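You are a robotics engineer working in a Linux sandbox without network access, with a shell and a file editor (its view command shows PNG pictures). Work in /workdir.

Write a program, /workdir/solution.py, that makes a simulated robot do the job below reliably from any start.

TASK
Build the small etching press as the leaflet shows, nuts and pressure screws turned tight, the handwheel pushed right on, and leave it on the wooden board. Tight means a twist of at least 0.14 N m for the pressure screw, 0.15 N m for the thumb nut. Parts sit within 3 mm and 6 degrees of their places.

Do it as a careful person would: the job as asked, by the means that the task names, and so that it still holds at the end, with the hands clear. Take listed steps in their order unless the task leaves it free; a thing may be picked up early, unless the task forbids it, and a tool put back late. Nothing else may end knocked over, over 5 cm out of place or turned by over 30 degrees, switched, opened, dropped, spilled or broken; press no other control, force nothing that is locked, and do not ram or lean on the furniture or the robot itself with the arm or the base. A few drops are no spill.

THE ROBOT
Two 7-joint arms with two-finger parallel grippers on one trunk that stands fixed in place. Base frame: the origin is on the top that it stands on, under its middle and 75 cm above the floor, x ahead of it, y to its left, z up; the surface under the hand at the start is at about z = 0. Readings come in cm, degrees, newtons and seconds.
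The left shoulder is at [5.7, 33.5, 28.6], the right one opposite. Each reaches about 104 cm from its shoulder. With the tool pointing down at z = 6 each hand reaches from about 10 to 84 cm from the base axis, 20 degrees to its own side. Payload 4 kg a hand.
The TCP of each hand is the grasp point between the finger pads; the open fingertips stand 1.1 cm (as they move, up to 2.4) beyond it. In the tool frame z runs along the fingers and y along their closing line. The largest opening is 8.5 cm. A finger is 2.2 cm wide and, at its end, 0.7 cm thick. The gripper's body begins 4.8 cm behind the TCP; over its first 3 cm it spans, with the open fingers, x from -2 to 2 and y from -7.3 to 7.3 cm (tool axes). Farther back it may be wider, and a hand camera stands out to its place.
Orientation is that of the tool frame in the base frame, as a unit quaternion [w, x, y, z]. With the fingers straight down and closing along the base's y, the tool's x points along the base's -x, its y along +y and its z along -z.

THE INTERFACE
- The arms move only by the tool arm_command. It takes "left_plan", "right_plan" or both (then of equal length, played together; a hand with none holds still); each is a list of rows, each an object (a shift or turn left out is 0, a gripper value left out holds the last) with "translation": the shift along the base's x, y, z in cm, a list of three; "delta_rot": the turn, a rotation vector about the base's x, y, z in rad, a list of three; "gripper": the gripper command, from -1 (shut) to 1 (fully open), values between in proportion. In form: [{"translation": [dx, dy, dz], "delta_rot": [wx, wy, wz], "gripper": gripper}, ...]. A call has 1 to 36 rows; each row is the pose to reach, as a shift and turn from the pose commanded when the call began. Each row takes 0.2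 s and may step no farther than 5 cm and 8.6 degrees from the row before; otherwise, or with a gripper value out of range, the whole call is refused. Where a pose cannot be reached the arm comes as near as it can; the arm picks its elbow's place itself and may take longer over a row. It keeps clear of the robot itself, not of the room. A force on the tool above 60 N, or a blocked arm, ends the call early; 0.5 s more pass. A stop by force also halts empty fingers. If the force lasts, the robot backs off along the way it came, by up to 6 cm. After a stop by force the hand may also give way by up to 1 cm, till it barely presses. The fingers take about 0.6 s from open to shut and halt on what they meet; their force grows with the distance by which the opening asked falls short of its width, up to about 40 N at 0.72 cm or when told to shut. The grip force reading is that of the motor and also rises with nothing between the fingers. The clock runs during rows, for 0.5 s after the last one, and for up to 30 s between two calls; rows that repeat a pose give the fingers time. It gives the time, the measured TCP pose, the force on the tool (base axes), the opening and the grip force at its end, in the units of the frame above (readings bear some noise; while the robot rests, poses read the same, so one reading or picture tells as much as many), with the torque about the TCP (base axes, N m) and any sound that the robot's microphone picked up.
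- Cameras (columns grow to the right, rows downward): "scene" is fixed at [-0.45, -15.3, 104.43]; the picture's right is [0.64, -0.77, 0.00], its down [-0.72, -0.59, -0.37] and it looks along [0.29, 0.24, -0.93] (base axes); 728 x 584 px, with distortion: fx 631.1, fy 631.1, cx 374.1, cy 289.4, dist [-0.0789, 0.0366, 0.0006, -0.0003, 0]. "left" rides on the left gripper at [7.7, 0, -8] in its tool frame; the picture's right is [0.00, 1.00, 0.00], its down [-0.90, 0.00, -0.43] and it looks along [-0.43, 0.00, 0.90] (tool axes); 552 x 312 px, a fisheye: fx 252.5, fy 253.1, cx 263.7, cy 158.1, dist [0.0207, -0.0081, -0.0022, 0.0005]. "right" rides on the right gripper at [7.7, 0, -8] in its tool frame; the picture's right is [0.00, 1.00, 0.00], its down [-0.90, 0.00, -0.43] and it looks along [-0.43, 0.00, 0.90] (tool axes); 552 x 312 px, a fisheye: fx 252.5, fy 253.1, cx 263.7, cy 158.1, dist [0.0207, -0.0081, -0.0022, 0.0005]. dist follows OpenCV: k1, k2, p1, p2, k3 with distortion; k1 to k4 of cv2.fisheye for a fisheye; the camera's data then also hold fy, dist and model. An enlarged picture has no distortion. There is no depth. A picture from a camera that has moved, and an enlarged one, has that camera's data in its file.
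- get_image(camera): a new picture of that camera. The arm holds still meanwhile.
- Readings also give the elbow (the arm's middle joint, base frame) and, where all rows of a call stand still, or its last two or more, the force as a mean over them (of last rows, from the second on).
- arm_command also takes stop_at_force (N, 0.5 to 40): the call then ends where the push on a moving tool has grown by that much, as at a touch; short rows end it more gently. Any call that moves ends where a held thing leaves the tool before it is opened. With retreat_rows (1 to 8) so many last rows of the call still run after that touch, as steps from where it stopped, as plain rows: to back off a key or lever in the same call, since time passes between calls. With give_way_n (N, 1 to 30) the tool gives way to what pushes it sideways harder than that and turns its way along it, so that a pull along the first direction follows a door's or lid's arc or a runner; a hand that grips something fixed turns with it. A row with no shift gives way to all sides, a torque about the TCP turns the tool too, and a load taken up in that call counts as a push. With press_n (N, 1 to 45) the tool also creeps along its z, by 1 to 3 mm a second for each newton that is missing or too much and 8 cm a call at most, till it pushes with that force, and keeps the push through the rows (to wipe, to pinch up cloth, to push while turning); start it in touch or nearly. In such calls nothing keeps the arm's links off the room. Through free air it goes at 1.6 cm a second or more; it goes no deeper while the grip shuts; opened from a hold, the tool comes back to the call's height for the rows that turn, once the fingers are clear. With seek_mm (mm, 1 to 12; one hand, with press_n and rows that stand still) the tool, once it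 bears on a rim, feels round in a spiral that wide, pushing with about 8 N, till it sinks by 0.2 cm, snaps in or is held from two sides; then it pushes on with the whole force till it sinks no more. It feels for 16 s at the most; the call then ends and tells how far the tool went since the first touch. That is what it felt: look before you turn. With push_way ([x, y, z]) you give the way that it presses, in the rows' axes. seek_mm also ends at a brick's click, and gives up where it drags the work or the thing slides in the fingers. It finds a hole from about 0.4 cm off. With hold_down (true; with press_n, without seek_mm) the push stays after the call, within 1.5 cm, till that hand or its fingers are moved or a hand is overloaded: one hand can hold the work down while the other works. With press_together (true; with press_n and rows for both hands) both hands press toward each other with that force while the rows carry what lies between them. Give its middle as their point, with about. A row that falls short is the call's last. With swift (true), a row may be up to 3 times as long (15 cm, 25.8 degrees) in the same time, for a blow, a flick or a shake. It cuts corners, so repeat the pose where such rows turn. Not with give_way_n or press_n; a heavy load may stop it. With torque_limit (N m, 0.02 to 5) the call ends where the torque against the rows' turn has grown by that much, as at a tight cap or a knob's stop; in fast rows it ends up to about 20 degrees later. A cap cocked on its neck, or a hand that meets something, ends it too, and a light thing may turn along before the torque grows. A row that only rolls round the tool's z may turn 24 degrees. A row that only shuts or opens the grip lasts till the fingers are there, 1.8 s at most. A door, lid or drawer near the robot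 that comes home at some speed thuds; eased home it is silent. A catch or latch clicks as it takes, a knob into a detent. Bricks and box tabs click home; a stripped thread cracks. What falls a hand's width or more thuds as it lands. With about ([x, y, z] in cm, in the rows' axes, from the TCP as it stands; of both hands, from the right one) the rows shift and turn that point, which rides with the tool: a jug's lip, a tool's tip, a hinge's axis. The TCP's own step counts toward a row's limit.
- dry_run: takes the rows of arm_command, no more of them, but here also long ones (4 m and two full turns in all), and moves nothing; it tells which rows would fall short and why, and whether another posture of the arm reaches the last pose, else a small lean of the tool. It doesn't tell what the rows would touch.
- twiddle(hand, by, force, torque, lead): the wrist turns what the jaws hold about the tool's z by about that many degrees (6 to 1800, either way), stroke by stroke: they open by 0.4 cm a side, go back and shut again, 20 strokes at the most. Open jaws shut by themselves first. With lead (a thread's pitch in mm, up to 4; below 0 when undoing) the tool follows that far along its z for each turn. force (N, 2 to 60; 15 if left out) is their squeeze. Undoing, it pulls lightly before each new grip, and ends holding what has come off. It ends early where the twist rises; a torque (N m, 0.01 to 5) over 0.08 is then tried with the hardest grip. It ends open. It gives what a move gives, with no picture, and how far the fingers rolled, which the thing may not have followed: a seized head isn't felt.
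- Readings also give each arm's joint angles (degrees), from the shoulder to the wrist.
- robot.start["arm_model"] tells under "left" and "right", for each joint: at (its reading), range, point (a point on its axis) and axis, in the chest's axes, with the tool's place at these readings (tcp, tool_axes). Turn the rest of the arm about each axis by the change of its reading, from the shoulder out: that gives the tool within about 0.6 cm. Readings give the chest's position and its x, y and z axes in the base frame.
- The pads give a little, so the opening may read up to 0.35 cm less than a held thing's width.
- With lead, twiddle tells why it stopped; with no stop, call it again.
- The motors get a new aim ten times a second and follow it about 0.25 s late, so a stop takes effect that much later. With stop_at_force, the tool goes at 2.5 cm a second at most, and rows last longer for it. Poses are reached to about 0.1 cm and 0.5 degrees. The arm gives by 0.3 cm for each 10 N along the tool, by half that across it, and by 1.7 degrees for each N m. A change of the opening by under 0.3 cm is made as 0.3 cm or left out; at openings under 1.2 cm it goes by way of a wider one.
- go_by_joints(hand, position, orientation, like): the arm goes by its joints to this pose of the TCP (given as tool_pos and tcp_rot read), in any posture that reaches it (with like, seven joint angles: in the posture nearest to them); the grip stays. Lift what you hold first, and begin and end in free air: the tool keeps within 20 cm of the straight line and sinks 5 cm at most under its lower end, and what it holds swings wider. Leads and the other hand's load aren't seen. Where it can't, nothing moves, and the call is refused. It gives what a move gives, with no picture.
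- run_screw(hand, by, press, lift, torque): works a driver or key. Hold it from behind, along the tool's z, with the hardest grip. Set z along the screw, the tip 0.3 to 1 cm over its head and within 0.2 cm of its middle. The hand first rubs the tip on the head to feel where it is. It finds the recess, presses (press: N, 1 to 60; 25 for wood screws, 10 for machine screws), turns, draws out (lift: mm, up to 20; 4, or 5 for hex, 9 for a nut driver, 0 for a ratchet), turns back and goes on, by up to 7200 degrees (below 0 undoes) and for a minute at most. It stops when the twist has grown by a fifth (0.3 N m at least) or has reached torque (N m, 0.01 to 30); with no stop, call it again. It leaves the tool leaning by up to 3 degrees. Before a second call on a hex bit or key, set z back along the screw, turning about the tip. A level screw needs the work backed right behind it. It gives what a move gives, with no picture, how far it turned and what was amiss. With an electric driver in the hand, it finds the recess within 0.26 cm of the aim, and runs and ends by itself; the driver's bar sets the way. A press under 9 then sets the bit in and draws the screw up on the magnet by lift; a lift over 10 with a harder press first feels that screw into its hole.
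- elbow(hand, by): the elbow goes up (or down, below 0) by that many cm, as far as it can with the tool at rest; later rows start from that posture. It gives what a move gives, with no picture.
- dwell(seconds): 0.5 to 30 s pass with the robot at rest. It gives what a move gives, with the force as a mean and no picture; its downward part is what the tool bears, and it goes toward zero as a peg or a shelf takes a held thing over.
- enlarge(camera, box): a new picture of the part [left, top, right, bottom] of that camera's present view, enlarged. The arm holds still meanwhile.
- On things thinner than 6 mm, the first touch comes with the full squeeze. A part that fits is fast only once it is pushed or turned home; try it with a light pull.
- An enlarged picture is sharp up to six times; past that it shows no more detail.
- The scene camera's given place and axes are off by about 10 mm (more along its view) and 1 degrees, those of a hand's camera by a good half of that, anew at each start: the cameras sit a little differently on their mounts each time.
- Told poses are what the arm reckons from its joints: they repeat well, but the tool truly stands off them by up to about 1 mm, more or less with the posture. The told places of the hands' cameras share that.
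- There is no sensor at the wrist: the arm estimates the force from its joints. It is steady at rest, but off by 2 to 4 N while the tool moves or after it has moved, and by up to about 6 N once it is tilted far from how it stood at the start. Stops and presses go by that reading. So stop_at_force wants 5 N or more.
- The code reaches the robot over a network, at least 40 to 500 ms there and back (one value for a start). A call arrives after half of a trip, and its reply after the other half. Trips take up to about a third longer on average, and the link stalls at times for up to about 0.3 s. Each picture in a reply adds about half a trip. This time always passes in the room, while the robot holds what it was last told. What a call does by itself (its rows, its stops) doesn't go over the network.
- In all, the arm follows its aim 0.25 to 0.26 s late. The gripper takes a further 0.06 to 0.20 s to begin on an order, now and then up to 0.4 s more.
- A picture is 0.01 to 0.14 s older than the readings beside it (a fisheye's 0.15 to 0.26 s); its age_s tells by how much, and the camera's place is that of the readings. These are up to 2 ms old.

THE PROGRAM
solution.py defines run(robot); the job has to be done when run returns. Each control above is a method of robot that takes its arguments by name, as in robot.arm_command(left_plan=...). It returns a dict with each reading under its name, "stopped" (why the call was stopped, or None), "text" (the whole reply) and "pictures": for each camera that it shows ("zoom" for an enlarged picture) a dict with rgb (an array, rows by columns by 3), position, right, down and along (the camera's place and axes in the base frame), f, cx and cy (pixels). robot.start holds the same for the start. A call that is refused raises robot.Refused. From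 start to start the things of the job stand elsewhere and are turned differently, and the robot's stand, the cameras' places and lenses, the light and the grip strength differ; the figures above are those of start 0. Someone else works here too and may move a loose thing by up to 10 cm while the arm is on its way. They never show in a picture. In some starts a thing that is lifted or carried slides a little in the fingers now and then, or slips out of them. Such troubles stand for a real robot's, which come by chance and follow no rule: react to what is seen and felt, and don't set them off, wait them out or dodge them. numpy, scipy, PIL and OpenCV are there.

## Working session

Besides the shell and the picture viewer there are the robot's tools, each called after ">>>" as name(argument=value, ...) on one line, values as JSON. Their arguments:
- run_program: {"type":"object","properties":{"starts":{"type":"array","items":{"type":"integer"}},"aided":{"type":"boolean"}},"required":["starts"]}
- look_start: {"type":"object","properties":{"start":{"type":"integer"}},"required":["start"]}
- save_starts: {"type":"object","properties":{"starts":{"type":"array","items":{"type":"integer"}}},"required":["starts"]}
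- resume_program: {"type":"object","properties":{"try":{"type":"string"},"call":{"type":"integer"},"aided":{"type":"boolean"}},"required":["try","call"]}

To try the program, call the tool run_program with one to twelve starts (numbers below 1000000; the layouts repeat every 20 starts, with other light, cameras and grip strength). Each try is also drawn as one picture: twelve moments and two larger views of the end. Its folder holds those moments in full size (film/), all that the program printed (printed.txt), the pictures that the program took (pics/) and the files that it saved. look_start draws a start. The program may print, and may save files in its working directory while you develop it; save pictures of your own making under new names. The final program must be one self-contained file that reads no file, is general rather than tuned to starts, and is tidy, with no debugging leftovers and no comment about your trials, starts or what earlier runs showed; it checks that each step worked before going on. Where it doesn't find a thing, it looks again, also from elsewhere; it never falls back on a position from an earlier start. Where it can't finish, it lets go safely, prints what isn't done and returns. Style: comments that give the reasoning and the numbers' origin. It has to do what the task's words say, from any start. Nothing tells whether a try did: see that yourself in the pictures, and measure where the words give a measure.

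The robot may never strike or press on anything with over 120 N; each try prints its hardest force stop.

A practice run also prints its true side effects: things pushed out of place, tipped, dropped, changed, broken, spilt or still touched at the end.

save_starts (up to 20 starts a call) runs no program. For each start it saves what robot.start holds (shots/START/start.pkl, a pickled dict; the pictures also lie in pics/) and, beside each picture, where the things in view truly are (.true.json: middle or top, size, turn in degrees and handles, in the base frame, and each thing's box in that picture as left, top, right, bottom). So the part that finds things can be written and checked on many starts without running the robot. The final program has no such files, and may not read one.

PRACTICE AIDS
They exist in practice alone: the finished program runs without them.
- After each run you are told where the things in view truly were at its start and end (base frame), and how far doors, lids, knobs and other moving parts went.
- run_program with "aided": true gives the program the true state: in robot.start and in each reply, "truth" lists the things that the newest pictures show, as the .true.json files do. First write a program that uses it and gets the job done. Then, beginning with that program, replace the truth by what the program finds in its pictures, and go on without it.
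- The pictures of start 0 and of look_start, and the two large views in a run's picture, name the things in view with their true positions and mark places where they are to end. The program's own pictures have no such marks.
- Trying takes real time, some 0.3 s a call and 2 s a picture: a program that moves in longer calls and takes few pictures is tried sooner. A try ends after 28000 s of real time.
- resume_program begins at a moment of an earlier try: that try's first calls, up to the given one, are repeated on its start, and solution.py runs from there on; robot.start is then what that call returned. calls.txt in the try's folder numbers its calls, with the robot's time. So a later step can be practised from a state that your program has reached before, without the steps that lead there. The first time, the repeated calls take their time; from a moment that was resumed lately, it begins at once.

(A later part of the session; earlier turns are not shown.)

View /tmp/b.png

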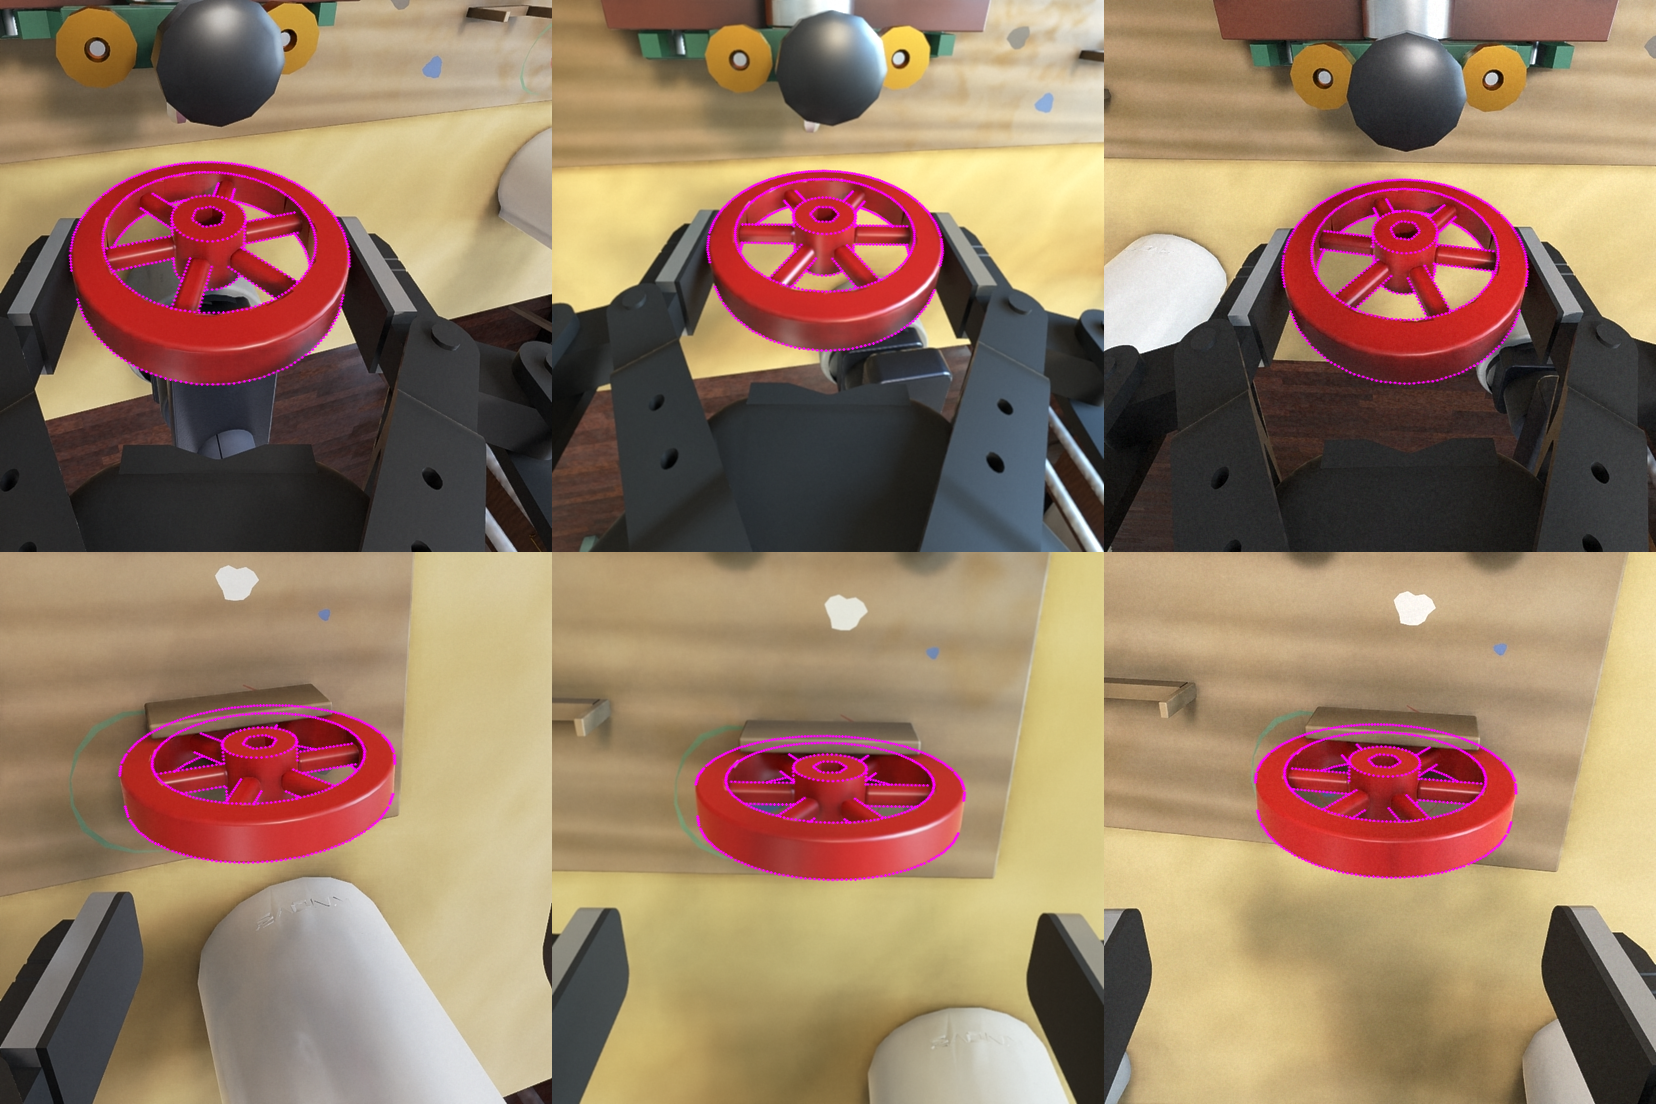

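```bash
cd /workdir && wc -l src/*.py dev/*.py dev/*.sh && cat dev/build.sh && cat src/a_base.py src/b_shape.py src/c_kit.py
```

```text
    67 src/a_base.py
    97 src/b_shape.py
    69 src/c_kit.py
   176 src/d_vision.py
   172 src/e_arm.py
    68 src/e_kinds.py
   306 src/f_bench.py
   370 src/g_job.py
    95 dev/b_shape_old.py
    60 dev/dimfit.py
    14 dev/env.py
    17 dev/fit2.py
    26 dev/fit_frame.py
     7 dev/fit_frame2.py
     6 dev/fit_off.py
    43 dev/fit_parts.py
    17 dev/fit_parts2.py
    25 dev/fit_parts3.py
    88 dev/log.py
    13 dev/mont.py
    29 dev/rough.py
     3 dev/sub.py
    29 dev/t_cal.py
    24 dev/t_cal2.py
    30 dev/t_plan.py
    55 dev/util.py
    13 dev/x_1.py
    14 dev/x_2.py
     5 dev/x_3.py
    24 dev/x_4.py
    51 dev/x_5.py
    64 dev/x_6.py
    18 dev/x_7.py
    60 dev/x_lib.py
    13 dev/x_survey.py
     5 dev/build.sh
     3 dev/lg.sh
  2176 total
#!/bin/bash
# usage: dev/build.sh [extra dev file ...]; with no argument the final program
cd /workdir
if [ $# -eq 0 ]; then cat src/[a-z]_*.py > solution.py; else cat src/[a-y]_*.py "$@" > solution.py; fi
python3 -m py_compile solution.py && wc -l solution.py
import functools
import itertools
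import math

import cv2
import numpy as np
from scipy.optimize import least_squares
from scipy.spatial import ConvexHull
from scipy.spatial.transform import Rotation


# ----------------------------------------------------------------------------------------------
# Poses: 4 x 4 matrices, lengths in cm, angles in degrees
# ----------------------------------------------------------------------------------------------

def shift(x=0.0, y=0.0, z=0.0):
    pose = np.eye(4)
    pose[:3, 3] = x, y, z
    return pose


def turn(x=0.0, y=0.0, z=0.0):
    """The pose that turns by this rotation vector."""
    pose = np.eye(4)
    pose[:3, :3] = cv2.Rodrigues(np.radians([float(x), float(y), float(z)]))[0]
    return pose


def pose_from(position, axes):
    """The pose with these x, y and z axes; they are told rounded, so they are squared up."""
    pose = shift(*position)
    pose[:3, :3] = Rotation.from_matrix(np.transpose(axes)).as_matrix()
    return pose


def inv(pose):
    back = np.eye(4)
    back[:3, :3] = pose[:3, :3].T
    back[:3, 3] = -pose[:3, :3].T @ pose[:3, 3]
    return back


def apply(pose, points):
    return np.asarray(points, float) @ pose[:3, :3].T + pose[:3, 3]


def nudged(pose, by):
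    """The pose shifted by by[:3] and turned by by[3:], both in its own axes."""
    return pose @ shift(*by[:3]) @ turn(*by[3:6])


def turn_of(pose):
    return np.degrees(Rotation.from_matrix(pose[:3, :3]).as_rotvec())


def yaw_of(pose):
    return math.degrees(math.atan2(pose[1, 0], pose[0, 0]))


def wrap(angle, period=360.0):
    return (angle + period / 2) % period - period / 2


def norm(vector):
    return float(np.linalg.norm(vector))


# ----------------------------------------------------------------------------------------------
# Shapes: unions of convex solids, with the edges that a camera can see on them
# ----------------------------------------------------------------------------------------------

def box(xs, ys, zs):
    return np.array(list(itertools.product(xs, ys, zs)), float)


def slab(xs, outline):
    """A convex outline of (y, z) corners, drawn out along x."""
    return np.array([(x, y, z) for x in xs for y, z in outline], float)


def lathe(profile, axis=2, at=(0, 0, 0), sides=32):
    """A convex body of revolution from (place along the axis, radius) pairs."""
    angles = np.arange(sides) * 2 * np.pi / sides
    points = np.array([(r * np.cos(a), r * np.sin(a), h) for h, r in profile for a in angles])
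    return np.roll(points, axis + 1, axis=1) + at


def mirrored(solids, *axes):
    for axis in axes:
        solids = solids + [solid * np.where(np.arange(3) == axis, -1, 1) for solid in solids]
    return solids


class Bulk:
    """A union of convex solids, each given by its corners."""

    def __init__(self, solids):
        self.hulls = [ConvexHull(solid) for solid in solids]
        self.corners = np.vstack(solids)
        planes = [np.unique(hull.equations.round(5) + 0.0, axis=0) for hull in self.hulls]
        self.planes = np.vstack(planes)
        self.firsts = np.cumsum([0] + [len(p) for p in planes[:-1]])

    def distance(self, points):
        """How far the points lie outside (never too much; below 0 inside)."""
        heights = points @ self.planes[:, :3].T + self.planes[:, 3]
        return np.maximum.reduceat(heights, self.firsts, axis=1).min(axis=1)

    def hides(self, points, eye):
        """Which points lie behind the bulk as seen from the eye; its outer 0.012 don't count."""
        here = (points @ self.planes[:, :3].T + self.planes[:, 3] + 0.012).astype(np.float32)
        there = (self.planes[:, :3] @ eye + self.planes[:, 3] + 0.012).astype(np.float32)
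        cross = here / np.where(abs(here - there) < 1e-6, np.float32(1e-6), here - there)
        enter = np.maximum.reduceat(np.where(here > 0, np.where(there > 0, 2, cross), 0),
                                    self.firsts, axis=1)
        leave = np.minimum.reduceat(np.where(there > 0, cross, 1), self.firsts, axis=1)
        return (enter < leave).any(axis=1)


class Shape(Bulk):
    """A bulk with points along its edges. Loops are the rims of holes; blunt solids show no edge."""

    def __init__(self, colour, solids, loops=(), blunt=(), step=0.15):
        super().__init__([*solids, *blunt])
        self.colour = colour
        low, high = self.corners.min(axis=0), self.corners.max(axis=0)
        self.bounds = box(*zip(low, high))
        spots = np.random.default_rng(0).uniform(low, high, (2000, 3))
        self.inner = spots[self.distance(spots) < -0.03][:150]
        edges = [(a, b, np.zeros((2, 3))) for loop in loops for a, b in zip(loop, np.roll(loop, 1, 0))]
        for hull in self.hulls[:len(solids)]:
            for face, others in enumerate(hull.neighbors):
                for k, other in enumerate(others):
                    normals = hull.equations[[face, other], :3]
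                    if other > face and normals[0] @ normals[1] < 0.9999:
                        edges.append((*hull.points[np.delete(hull.simplices[face], k)], normals))
        dots = [(a + (b - a) * (k + 0.5) / count, (b - a) / norm(b - a), normals)
                for a, b, normals in edges for count in [max(1, round(norm(b - a) / step))]
                for k in range(count)]
        self.points, self.ways, self.faces = (np.array(column) for column in zip(*dots))
        # Facets that meet at under 35 degrees stand for a round face: only its outline shows.
        self.round = (self.faces[:, 0] * self.faces[:, 1]).sum(1) > math.cos(math.radians(35))
        self.real = self._on_crease()
        self.radius = np.linalg.norm(self.corners, axis=1).max()

    def _on_crease(self):
        """False on seams: there half or all of a small ring round the edge is inside the shape."""
        first = np.cross(self.ways, [0.31, 0.53, 0.79])
        first /= np.linalg.norm(first, axis=1, keepdims=True)
        second = np.cross(self.ways, first)
        inside = sum(self.distance(self.points + 0.01 * (np.cos(a) * first + np.sin(a) * second))
                     < 1e-4 for a in np.arange(24) * np.pi / 12)
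        is_loop = ~self.faces.any(axis=(1, 2))
        return is_loop | np.where(self.round, inside < 14, (abs(inside - 12) > 1) & (inside < 23))

    def seen_from(self, eye, most=None):
        """The numbers of the edge points that show, thinned out to about so many."""
        facing = np.einsum('nij,nj->ni', self.faces, eye - self.points)
        shown = np.flatnonzero(self.real & (~self.round | (facing[:, 0] * facing[:, 1] < 0)))
        if most and len(shown) > 2 * most:
            shown = shown[np.linspace(0, len(shown) - 1, 2 * most).astype(int)]
        return shown[~self.hides(self.points[shown], eye)]


# ----------------------------------------------------------------------------------------------
# The kit, measured in enlarged pictures. Each part has the axes that it has in the built press:
# x along the rollers, y along the bed, z up
# ----------------------------------------------------------------------------------------------

BOARD = 0.9  # the board's top over the table


def rim(radius, at, axis=2, sides=24):
    return lathe([(0, radius)], axis, at, sides)


def frame_shape():
    """A base with two cheeks; each has a slot for the blocks, two notches and two studs."""
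    cheek = [slab((5.0, 6.0), outline) for outline in (
        [(0, .8), (1.22, .8), (1.22, 1.4), (0, 1.4)],
        [(1.22, .8), (3.6, .8), (3.6, 7.8), (1.42, 7.8), (1.22, 7.5)],
        [(3.6, .8), (4.6, .8), (4.6, 4.6), (3.6, 5.8)],
        [(4.6, .8), (5.87, .8), (5.87, 4.1), (5.6, 4.6), (4.6, 4.6)],
        [(5.87, .8), (6.53, .8), (6.53, 2.9), (5.87, 2.9)],
        [(6.53, .8), (8.4, .8), (7.6, 4.6), (6.8, 4.6), (6.53, 4.1)])]
    stud = lathe([(7.8, .3), (9.55, .3), (9.7, .2)], at=(5.5, 2.7, 0), sides=16)
    return Shape('green', mirrored(cheek + [stud], 0, 1), blunt=[box((-6.6, 6.6), (-9, 9), (0, .8))])


def block_shape():
    """About its middle, with the seat for the journal upward; the flanges straddle the cheek."""
    web = [slab((-.825, .825), outline) for outline in (
        [(0, -.8), (.29, -.8), (.29, -.1), (0, -.1)],
        [(.29, -.8), (.513, -.8), (.513, .11), (.29, -.1)],
        [(.513, -.8), (1.08, -.8), (1.2, -.6), (1.2, .6), (1.08, .8), (.79, .8), (.513, .4)])]
    flange = slab((.525, .825), [(.95, -.8), (1.4, -.8), (1.6, -.6), (1.6, .6), (1.4, .8), (.95, .8)])
    return Shape('brass', mirrored(mirrored(web, 1) + mirrored([flange], 0, 1)), step=0.06)


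def roller_shape(radius, journal, reach, *more):
    barrel = lathe([(-4.6, radius - .09), (-4.51, radius), (4.51, radius), (4.6, radius - .09)], 0)
    return Shape('steel', [barrel, lathe([(-reach, journal), (reach, journal)], 0, sides=24), *more], step=0.1)


def wheel_shape():
    """A rim in 36 pieces, six spokes and a hub with a hexagonal hole."""
    piece = [(x, r * math.cos(a), r * math.sin(a)) for x in (-.6, .6) for r in (3.1, 4.0)
             for a in np.radians([0, 10])]
    spoke = lathe([(1.0, .3), (3.2, .3)], 1, sides=12)
    return Shape('red', [lathe([(-.9, 1.1), (.9, 1.1)], 0, sides=24)]
                 + [apply(turn(x=a), piece) for a in range(0, 360, 10)]
                 + [apply(turn(x=a), spoke) for a in range(0, 360, 60)],
                 loops=[rim(.52, (x, 0, 0), 0, 6) for x in (-.9, .9)], step=0.12)


PLANK = Shape('brown', [box((-15, 15), (-41, 41), (-BOARD, 0))], step=0.6)
FRAME = frame_shape()
BLOCK = block_shape()
LOWER_ROLLER = roller_shape(1.4, .5, 6.4)
GUIDE_ROLLER = roller_shape(.8, .3, 6.0)
HEX_END = Shape('steel', [lathe([(-9.2, .326), (-8.8, .5), (-6.8, .5)], 0, sides=6)], step=0.04)
UPPER_ROLLER = roller_shape(1.8, .5, 6.8, HEX_END.corners)
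BED = Shape('brown', [box((-4.9, 4.9), (-9, 9), (0, .6))] + mirrored([box((-2.5, 2.5), (7.8, 9), (.6, 2.2))], 1))
BRIDGE = Shape('green', [box((-.9, .9), (-3.7, 3.7), (-.4, .4))],
               loops=[rim(r, (0, y, z)) for r, y in ((.356, -2.7), (.437, 0), (.356, 2.7))
                      for z in (-.4, .4)], step=0.08)
NUT = Shape('brass', [lathe([(.4, 1.05), (1.3, 1.05)], sides=12), lathe([(0, .7), (.4, .7)], sides=24)],
            loops=[rim(.33, (0, 0, z)) for z in (0, 1.3)], step=0.06)
SCREW = Shape('black', [lathe([(0, .4), (3.53, .4)], sides=24), lathe([(3.53, 1.5), (4.52, 1.5)], sides=12)],
              blunt=[lathe([(4.52, 1.3), (4.7, .5)], sides=12)], step=0.08)
WHEEL = wheel_shape()
```

```bash
cd /workdir && cat src/d_vision.py
```

```text
# ----------------------------------------------------------------------------------------------
# Vision: a shape is found and measured by laying its edges on those of a picture
# ----------------------------------------------------------------------------------------------

def camera_pose(data):
    return pose_from(data['position'], [data['right'], data['down'], data['along']])


def tinted(image, colour):
    """Which pixels have this colour. Ratios of the channels don't change with the light;
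    the wood lies at about 0.17 (red over green) and 0.26 (green over blue), the cloth near it."""
    red, green, blue = np.moveaxis(np.log(image + 8), -1, 0)
    warm, yellow, bright = red - green, green - blue, image.max(axis=-1)
    grey = (abs(warm) < 0.11) & (abs(yellow) < 0.11)
    return {'brass': (yellow > 0.58) | (bright > 245) & (warm < 0.1) & (image[..., 1] > 240),
            'steel': grey & (bright > 90),
            'black': grey & (bright < 150) | (bright < 45),
            'brown': (warm > yellow + 0.08) & (warm < 0.75),
            'red': warm > yellow + 0.5,
            'green': warm < -0.1}[colour]


class Picture:
    """An enlarged (so undistorted) picture from a hand's camera."""

    def __init__(self, data, pose):
        self.pose = pose
        self.focal = data['f']
        self.centre = np.array([data['cx'], data['cy']])
        self.image = cv2.GaussianBlur(data['rgb'].astype(np.float32), (0, 0), 0.9)
        self.size = np.array(self.image.shape[1::-1])

    def pixels(self, in_camera):
        return self.centre + self.focal * in_camera[..., :2] / np.maximum(in_camera[..., 2:], 0.1)

    def project(self, points):
        return self.pixels(apply(inv(self.pose), points))

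    def on_level(self, pixels, level):
        """Where the rays through these pixels meet a level."""
        rays = np.insert((np.asarray(pixels, float) - self.centre) / self.focal, 2, 1, axis=-1)
        rays = rays @ self.pose[:3, :3].T
        return self.pose[:3, 3] + rays * (level - self.pose[2, 3]) / rays[..., 2:]

    def covers(self, pixels, margin=5):
        return ((pixels > margin) & (pixels < self.size - margin)).all(axis=-1)

    def sample(self, pixels):
        return cv2.remap(self.image, pixels.astype(np.float32), None, cv2.INTER_LINEAR,
                         borderMode=cv2.BORDER_REPLICATE)

    def nearest_edges(self, pixels, along, reach):
        """Across each model edge: how many pixels off the picture's edge lies, and its weight."""
        across = along[:, ::-1] * (-1, 1)
        step = max(0.5, reach / 20)
        steps = np.arange(-reach - 2 * step, reach + 2.01 * step, step)
        line = pixels[:, None] + steps[None, :, None] * across[:, None]
        colours = sum(self.sample(line + k * along[:, None]) for k in (-2, 0, 2)) / 3
        slope = np.linalg.norm(colours[:, 2:] - colours[:, :-2], axis=2) / (2 * step)
        before, here, after = slope[:, :-2], slope[:, 1:-1], slope[:, 2:]
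        # Past 12 levels a pixel an edge is beyond doubt, so from there on nearness decides.
        merit = ((here >= after) & (here > before)) * np.minimum(here, 12 + 0.1 * here)
        merit = merit * np.exp(-(steps[2:-2] / reach) ** 2)
        best = np.arange(len(pixels)), merit.argmax(axis=1)
        bend = np.minimum(before[best] - 2 * here[best] + after[best], -1e-6)
        offset = steps[2:-2][best[1]] + step * 0.5 * (before[best] - after[best]) / bend
        # Grain and soft shadows stay under about 2.5 levels a pixel.
        weight = np.clip((here[best] - 2.5) / 6, 0, 1) * (merit[best] > 0)
        return across, np.where(weight > 0, offset, 0), weight


def edges_in(picture, shape, in_camera, screens, most):
    """The shape's edge points that the picture shows: points, pixels and directions."""
    eye = inv(in_camera)[:3, 3]
    shown = shape.seen_from(eye, most)
    for screen, screen_pose in screens:
        to_screen = inv(screen_pose) @ picture.pose @ in_camera
        shown = shown[~screen.hides(apply(to_screen, shape.points[shown]), apply(to_screen, eye))]
    points = shape.points[shown]
    seen = apply(in_camera, points)
    pixels = picture.pixels(seen)
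    along = picture.pixels(apply(in_camera, points + 0.01 * shape.ways[shown])) - pixels
    length = np.linalg.norm(along, axis=1)
    # An edge seen end on has no direction in the picture.
    keep = picture.covers(pixels) & (length > 0.002 * picture.focal / np.maximum(seen[:, 2], 0.1))
    return points[keep], pixels[keep], along[keep] / length[keep, None]


def adjust(shape, picture, in_camera, spread, reach, screens):
    """Robust least squares for the unknowns x of in_camera(x), the shape's pose in the camera.

    spread says how far each unknown may be expected from 0, and reach how many pixels the edges
    may be off at first. Gives x and the share of the edge points that then match.
    """
    spread = np.asarray(spread, float)
    x = np.zeros(len(spread))
    for reach in [r for r in reach * 0.6 ** np.arange(8) if r > 3.2] + [3, 2.5, 2.5]:
        points, pixels, along = edges_in(picture, shape, in_camera(x), screens, 500)
        if len(points) < 12:
            return x, 0.0
        across, offset, weight = picture.nearest_edges(pixels, along, reach)
        moved = [picture.pixels(apply(in_camera(x + 1e-3 * unit), points)) - pixels
                 for unit in np.eye(len(x))]
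        slope = 1e3 * (np.array(moved) * across).sum(axis=2).T
        step = np.zeros(len(x))
        for _ in range(6):
            # Neighbouring points share their errors, so four of them count as one.
            trust = weight / (1 + ((slope @ step - offset) / (reach / 3)) ** 2) / 4
            firmness = slope.T @ (slope * trust[:, None]) + np.diag(spread ** -2)
            step = np.linalg.solve(firmness, slope.T @ (trust * offset) - x / spread ** 2)
        x = x + step
    # The shapes are true to about 0.02 cm, which in a close picture is more than a pixel.
    near = max(1.2, 0.025 * picture.focal / norm(in_camera(x)[:3, 3]))
    return x, float(np.mean(np.minimum(1, 2 * weight) * (abs(slope @ step - offset) < near)))


def plan_view(picture, colour, level, centre, half, cell):
    """A level square as the picture shows it: its edges, with doubled angles so that they have
    no sign, and where it has the colour."""
    line = np.arange(-round(half / cell), round(half / cell) + 1) * cell
    xs, ys = np.meshgrid(centre[0] + line, centre[1] + line)
    pixels = picture.project(np.dstack([xs, ys, np.full_like(xs, level)]))
    image = cv2.GaussianBlur(picture.sample(pixels), (0, 0), 0.6)
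    gx, gy = (cv2.Sobel(image, cv2.CV_32F, *way, scale=1 / 8) for way in ((1, 0), (0, 1)))
    field = np.dstack([(gx * gx - gy * gy).sum(2), 2 * (gx * gy).sum(2)])
    # Saturating at about 7 levels a cell makes faint and glaring edges count alike.
    field /= np.linalg.norm(field, axis=2, keepdims=True) + 7 ** 2
    field = np.dstack([field, tinted(image, colour)])
    return np.float32(field * picture.covers(pixels, 2)[..., None])


def scan(picture, shape, stances, middle, half, cell, keep=3):
    """The likeliest poses within a square, best first. A stance is a pose at x = y = 0."""
    span, pad = math.ceil(half / cell), math.ceil(1.5 * shape.radius / cell) + 2
    eye, middle = picture.pose[:3, 3], np.array(middle[:2])
    level = apply(stances[0], shape.inner)[:, 2].mean()
    field = plan_view(picture, shape.colour, level, middle, (span + pad) * cell, cell)
    if field[..., 2].sum() * cell ** 2 < 0.5:
        return []

    def flat(points):
        rays = apply(pose, points) - eye
        return (eye[:2] + rays[:, :2] * (level - eye[2]) / rays[:, 2:] - middle) / cell

    scores = []
    for stance in stances:
        pose = shift(*middle) @ stance
        shown = shape.seen_from(apply(inv(pose), eye), 120)
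        spots = flat(np.vstack([shape.points[shown], shape.inner]))
        ways = flat(shape.points[shown] + 0.01 * shape.ways[shown]) - spots[:len(shown)]
        angle = 2 * np.arctan2(ways[:, 1], ways[:, 0])
        # The edges make up two thirds of the score and the colour one third.
        weights = np.vstack([np.c_[-np.cos(angle), -np.sin(angle), 0 * angle] / len(angle),
                             np.tile([0, 0, 0.5 / len(shape.inner)], (len(shape.inner), 1))])
        cells = np.clip(np.round(spots).astype(int) + pad, 0, 2 * pad)
        low, high = cells.min(axis=0), cells.max(axis=0)
        stencil = np.zeros((*(high - low + 1)[::-1], 3), np.float32)
        np.add.at(stencil, tuple((cells - low).T[::-1]), weights)
        part = field[low[1]:high[1] + 2 * span + 1, low[0]:high[0] + 2 * span + 1]
        scores.append(cv2.matchTemplate(np.ascontiguousarray(part), stencil, cv2.TM_CCORR))
    best, which = np.max(scores, axis=0), np.argmax(scores, axis=0)
    apart = 2 * round(0.4 / cell) + 1
    peaks = np.argwhere(best >= cv2.dilate(best, np.ones((apart, apart))))
    peaks = peaks[np.argsort(-best[tuple(peaks.T)])[:keep]]
    return [(float(best[row, column]),
             shift(*middle + (np.array([column, row]) - span) * cell) @ stances[which[row, column]])
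            for row, column in peaks]


def colour_share(picture, shape, pose):
    """How much of what the picture shows of the shape has the shape's colour."""
    pixels = picture.project(apply(pose, shape.inner))
    pixels = pixels[picture.covers(pixels)]
    return tinted(picture.sample(pixels[None]), shape.colour).mean() if len(pixels) else 0.0
```

```bash
cd /workdir && cat src/e_arm.py src/e_kinds.py
```

```text
# ----------------------------------------------------------------------------------------------
# An arm: its kinematics, its gripper's bulk, its moves and its camera
# ----------------------------------------------------------------------------------------------

DOWN = turn(y=180)  # fingers down, closing along y, with the camera on the side of -x
WIDEST = 8.5


def tool_pose(x, y, z, yaw=0.0):
    return shift(x, y, z) @ turn(z=yaw) @ DOWN


def tip_depth(opening):
    """The fingertips beyond the TCP: they swing on 5.75 cm links, and stand at 1.1 when open."""
    return 1.1 + math.sqrt(5.75 ** 2 - (opening / 2 - 0.55) ** 2) - 4.4


def finger_solids(opening):
    half, tip = opening / 2, tip_depth(opening)
    pad = box((-1.1, 1.1), (half, half + .7), (tip - 3.75, tip))
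    backing = slab((-.7, .7), [(half + .7, tip - .1), (half + 1.4, tip - .8),
                               (half + 1.4, tip - 3.75), (half + .7, tip - 3.75)])
    links = slab((-1.95, 1.95), [(half + .1, tip - 3.9), (half + 1.5, tip - 3.75), (half + 3.1, tip - 5),
                                 (half + 3.1, tip - 6.5), (3.5, -9), (.7, -7)])
    return mirrored([pad, backing, links], 1)


@functools.cache
def hand_shape(opening):
    """The fingers, the gripper's body, the wrist, the camera and the sensor head on the wrist."""
    return Shape('black', finger_solids(opening) + [
        box((-2, 2), (-3.7, 3.7), (-7.8, -4.8)), lathe([(-7.8, 3.8), (-14, 3.8)], sides=12),
        lathe([(-14, 4.7), (-33, 4.7)], sides=12), box((3, 9.4), (-1.8, 1.8), (-10, -6.4)),
        box((3, 7.6), (-4.5, 4.5), (-19, -15))], step=1.0)


class Slipped(Exception):
    """The part is no longer in the fingers as it was taken."""


class Arm:
    def __init__(self, robot, side):
        self.robot, self.side = robot, side
        self.holding = 0.0  # the width of the part in the fingers
        self.note(robot.start)
        self.lens = robot.start['pictures'][side]
        self.mount = inv(self.pose) @ camera_pose(self.lens)
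        model = robot.start['arm_model'][side]
        chest = pose_from(robot.start['chest position'], robot.start['chest axes'])
        self.pivots = apply(chest, model['point'])
        self.axes = np.array(model['axis']) @ chest[:3, :3].T
        self.home = chest @ pose_from(model['tcp'], model['tool_axes'])
        self.home_joints, self.limits = np.array(model['at']), np.array(model['range'])
        self.shoulder = self.pivots[1]

    def note(self, reply):
        def read(name):
            return np.array(reply[f'{self.side}_{name}'], float)

        self.pose = shift(*read('tool_pos'))
        self.pose[:3, :3] = Rotation.from_quat(np.roll(read('tcp_rot'), -1)).as_matrix()
        self.joints, self.force = read('joint angles'), read('force')
        self.opening = float(read('opening'))
        self.reply = reply
        if self.opening < self.holding - 0.35:
            self.holding = 0.0
            raise Slipped
        return reply

    # Kinematics

    def forward(self, joints):
        """The tool's pose, and how it shifts (cm) and turns (rad) per rad of each joint."""
        moved, pivots, axes = np.eye(4), [], []
        for pivot, axis, angle in zip(self.pivots, self.axes, joints - self.home_joints):
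            pivots.append(apply(moved, pivot))
            axes.append(moved[:3, :3] @ axis)
            moved = moved @ shift(*pivot) @ turn(*axis * angle) @ shift(*-pivot)
        pose = moved @ self.home
        return pose, np.hstack([np.cross(axes, pose[:3, 3] - np.array(pivots)), axes]).T

    def solve(self, pose):
        """The joints for a pose with the elbow straight up (joint 3 at 0), or None."""
        wrist = apply(pose, (0, 0, -31)) - self.shoulder
        # An upper arm of 42 and a forearm of 31.4 cm, folded by 143 to 16 degrees, span this.
        span = norm(wrist)
        if not 25.4 < span < 72.7:
            return None
        bend = 180 - math.degrees(math.acos((42 ** 2 + 31.4 ** 2 - span ** 2) / (2 * 42 * 31.4)))
        lift = math.degrees(math.acos(wrist[2] / span) - math.asin(31.4 * math.sin(math.radians(bend)) / span))
        heading = math.degrees(math.atan2(wrist[1], wrist[0]))
        joints = np.array([heading * np.sign(self.axes[0, 2]), lift, 0, bend, 0, 180 - lift - bend, 0])
        joints[6] = turn_of(inv(self.forward(joints)[0]) @ pose)[2] * np.sign(self.axes[6] @ self.home[:3, 2])
        for _ in range(25):
            reached, slopes = self.forward(joints)
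            miss = np.r_[pose[:3, 3] - reached[:3, 3], np.radians(turn_of(pose @ inv(reached)))]
            if norm(miss[:3]) < 0.02 and norm(miss[3:]) < 0.001:
                joints = wrap(joints)
                spare = np.minimum(joints - self.limits[:, 0], self.limits[:, 1] - joints)
                return joints if spare.min() > 1.5 and spare[6] > 8 else None
            slopes[:, 2] = 0
            step = np.degrees(np.linalg.lstsq(slopes, miss, rcond=None)[0])
            joints = joints + step / max(1, abs(step).max() / 20)
        return None

    # Moves

    def rows_to(self, goal, step, spin=0.0):
        """Rows along the straight line; spin says which way round the vertical the tool goes."""
        way = goal[:3, 3] - self.pose[:3, 3]
        rest = turn_of(turn(z=-spin) @ goal @ inv(self.pose))
        count = max(1, math.ceil(norm(way) / step), math.ceil((abs(spin) + norm(rest)) / 8))
        return [{'translation': list(way * part),
                 'delta_rot': list(np.radians(turn_of(turn(z=spin * part) @ turn(*rest * part))))}
                for part in np.arange(1, count + 1) / count]

    def play(self, rows, opening=None, **options):
        if opening is not None:
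            rows = [{**row, 'gripper': min(1.0, 2 * opening / WIDEST - 1)} for row in rows]
        return self.note(self.robot.arm_command(**{f'{self.side}_plan': rows}, **options))

    def move(self, goal, opening=None, step=3.0, spin=0.0, **options):
        """Gives why the move was stopped, or None."""
        rows = self.rows_to(goal, step, spin)
        while len(rows) > 35:
            stopped = self.play(rows[:35], opening, **options)['stopped']
            if stopped:
                return stopped
            spin *= 1 - 35 / len(rows)
            rows = self.rows_to(goal, step, spin)
        return self.play(rows + rows[-1:], opening, **options)['stopped']

    def settle(self, goal, within, way=(0, 0, 1)):
        """The joints stick by about 0.05 cm, so the last bit across the way is asked for again."""
        for _ in range(3):
            stopped, miss = self.move(goal), (self.pose - goal)[:3, 3]
            if stopped or norm(np.cross(miss, way)) < within and norm(miss) < 0.12:
                break
        return stopped

    def grip(self, opening):
        self.holding = 0.0
        self.play([{}] * 3, opening)
        return self.opening

    def twiddle(self, by, pitch, torque):
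        """Gives how many degrees the fingers rolled, and whether they ended at that twist."""
        self.holding = 0.0
        reply = self.note(self.robot.twiddle(hand=self.side, by=by, lead=pitch, torque=torque))
        return abs(reply['fingers rolled']), 'torque asked for' in reply['text']

    def go_by_joints(self, pose, joints):
        quaternion = np.roll(Rotation.from_matrix(pose[:3, :3]).as_quat(), 1)
        self.note(self.robot.go_by_joints(hand=self.side, position=list(pose[:3, 3]),
                                          orientation=list(quaternion), like=list(joints)))

    # The camera

    def look(self, points):
        """An enlarged picture that takes in these points. The fisheye is nearly equidistant."""
        rays = apply(inv(self.pose @ self.mount), points)
        off = np.hypot(rays[:, :1], rays[:, 1:2]) + 1e-9
        pixels = self.lens['f'] * np.arctan2(off, rays[:, 2:]) * rays[:, :2] / off
        pixels += self.lens['cx'], self.lens['cy']
        size = np.array(self.lens['rgb'].shape[1::-1])
        corners = np.clip(pixels.min(0), 0, size - 30), np.clip(pixels.max(0), 30, size)
        reply = self.robot.enlarge(camera=self.side, box=[int(v) for v in np.ravel(corners)])
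        picture = Picture(reply['pictures']['zoom'], self.pose @ self.mount)
        picture.tool, picture.fingers = self.pose, Bulk(finger_solids(self.opening))
        return picture


# ----------------------------------------------------------------------------------------------
# How each kind of part lies about, is gripped and goes into the frame
# ----------------------------------------------------------------------------------------------

class Grip:
    """The tool's pose on a part: the fingertips at a point, closing along y turned by yaw, and
    leaning about their closing line. The pads are meant to meet the part a little above the tips."""

    def __init__(self, width, tips, yaw=0.0, lean=0.0, roll=0.0):
        self.width, self.lean = width, lean
        self.pose = (turn(x=roll) @ shift(*tips) @ turn(z=yaw) @ turn(y=lean)
                     @ shift(z=tip_depth(width)) @ DOWN)


class Kind:
    """turns leave the part the same; rests are the ways that it lies on a top at z = 0, first
    the one in which it is laid out; period is the turn about the vertical that repeats those."""

    def __init__(self, name, shape, count, turns, grips, rests, period=180):
        self.name, self.shape, self.count = name, shape, count
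        self.turns, self.grips, self.rests, self.period = turns, grips, rests, period

    def stances(self, rest, level, cell):
        """So many that the rim moves by about three cells from one to the next."""
        count = math.ceil(math.radians(self.period) * self.shape.radius / (3.2 * cell))
        return [shift(z=level) @ turn(z=k * self.period / count) @ rest for k in range(count)]


def turns(axis, step, *others):
    rounds = [turn(**{axis: angle}) for angle in range(0, 360, step)]
    return rounds + [other @ pose for other in others for pose in rounds]


def roller_kind(name, shape, count, radius, *flips):
    """Rollers are laid out in cradles 0.7 high. The tips reach 0.6 or more below the axis."""
    grips = [Grip(2 * radius, (0, 0, -min(1.0, radius - 0.2)), yaw) for yaw in (0, 180)]
    return Kind(name, shape, count, turns('x', 10, *flips), grips,
                [shift(z=radius + 0.7), shift(z=radius)], 180 if flips else 360)


HALF_ROUND = turn(z=180)
# Larger things come first: they are the surer finds and rule out false ones in their place.
KINDS = {kind.name: kind for kind in [
    Kind('bed', BED, 1, turns('z', 180), [Grip(1.2, (0, 8.4, .6), yaw) for yaw in (0, 180)],
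         [shift(z=1.2), shift()]),
    roller_kind('upper roller', UPPER_ROLLER, 1, 1.8),
    roller_kind('lower roller', LOWER_ROLLER, 1, 1.4, HALF_ROUND),
    roller_kind('guide roller', GUIDE_ROLLER, 2, .8, HALF_ROUND),
    Kind('handwheel', WHEEL, 1, turns('x', 60, HALF_ROUND),
         [Grip(8.0, (-.4, 0, -.6), 180, roll=roll) for roll in range(-30, 30, 10)], [shift(z=4.0)]),
    Kind('bridge', BRIDGE, 2, turns('z', 180, turn(y=180)), [Grip(7.4, (0, 0, -.3))],
         [shift(z=1.1), shift(z=.4)]),
    Kind('pressure screw', SCREW, 2, turns('z', 30), [Grip(2.9, (0, 0, 3.5), 15)], [shift()], 30),
    Kind('bearing block', BLOCK, 4, turns('z', 180),
         [Grip(1.65, (0, 0, -.55 + .02 * abs(lean)), 90, lean) for lean in (0, -10, 10, -20, 20)],
         [shift(z=.8), shift(z=.8) @ turn(y=180)]),
    Kind('thumb nut', NUT, 4, turns('z', 30), [Grip(2.03, (0, 0, .35), 15)], [shift()], 30)]}

# An upper block is held by its top 0.65 only, since the roller's barrel stands right beside it.
TOP_GRIP = Grip(1.65, (0, 0, .15), 90)
TOP_GRIP.pose = turn(y=180) @ TOP_GRIP.pose


class Part:
    def __init__(self, kind, pose):
        self.kind, self.shape, self.pose = kind, kind.shape, pose
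```

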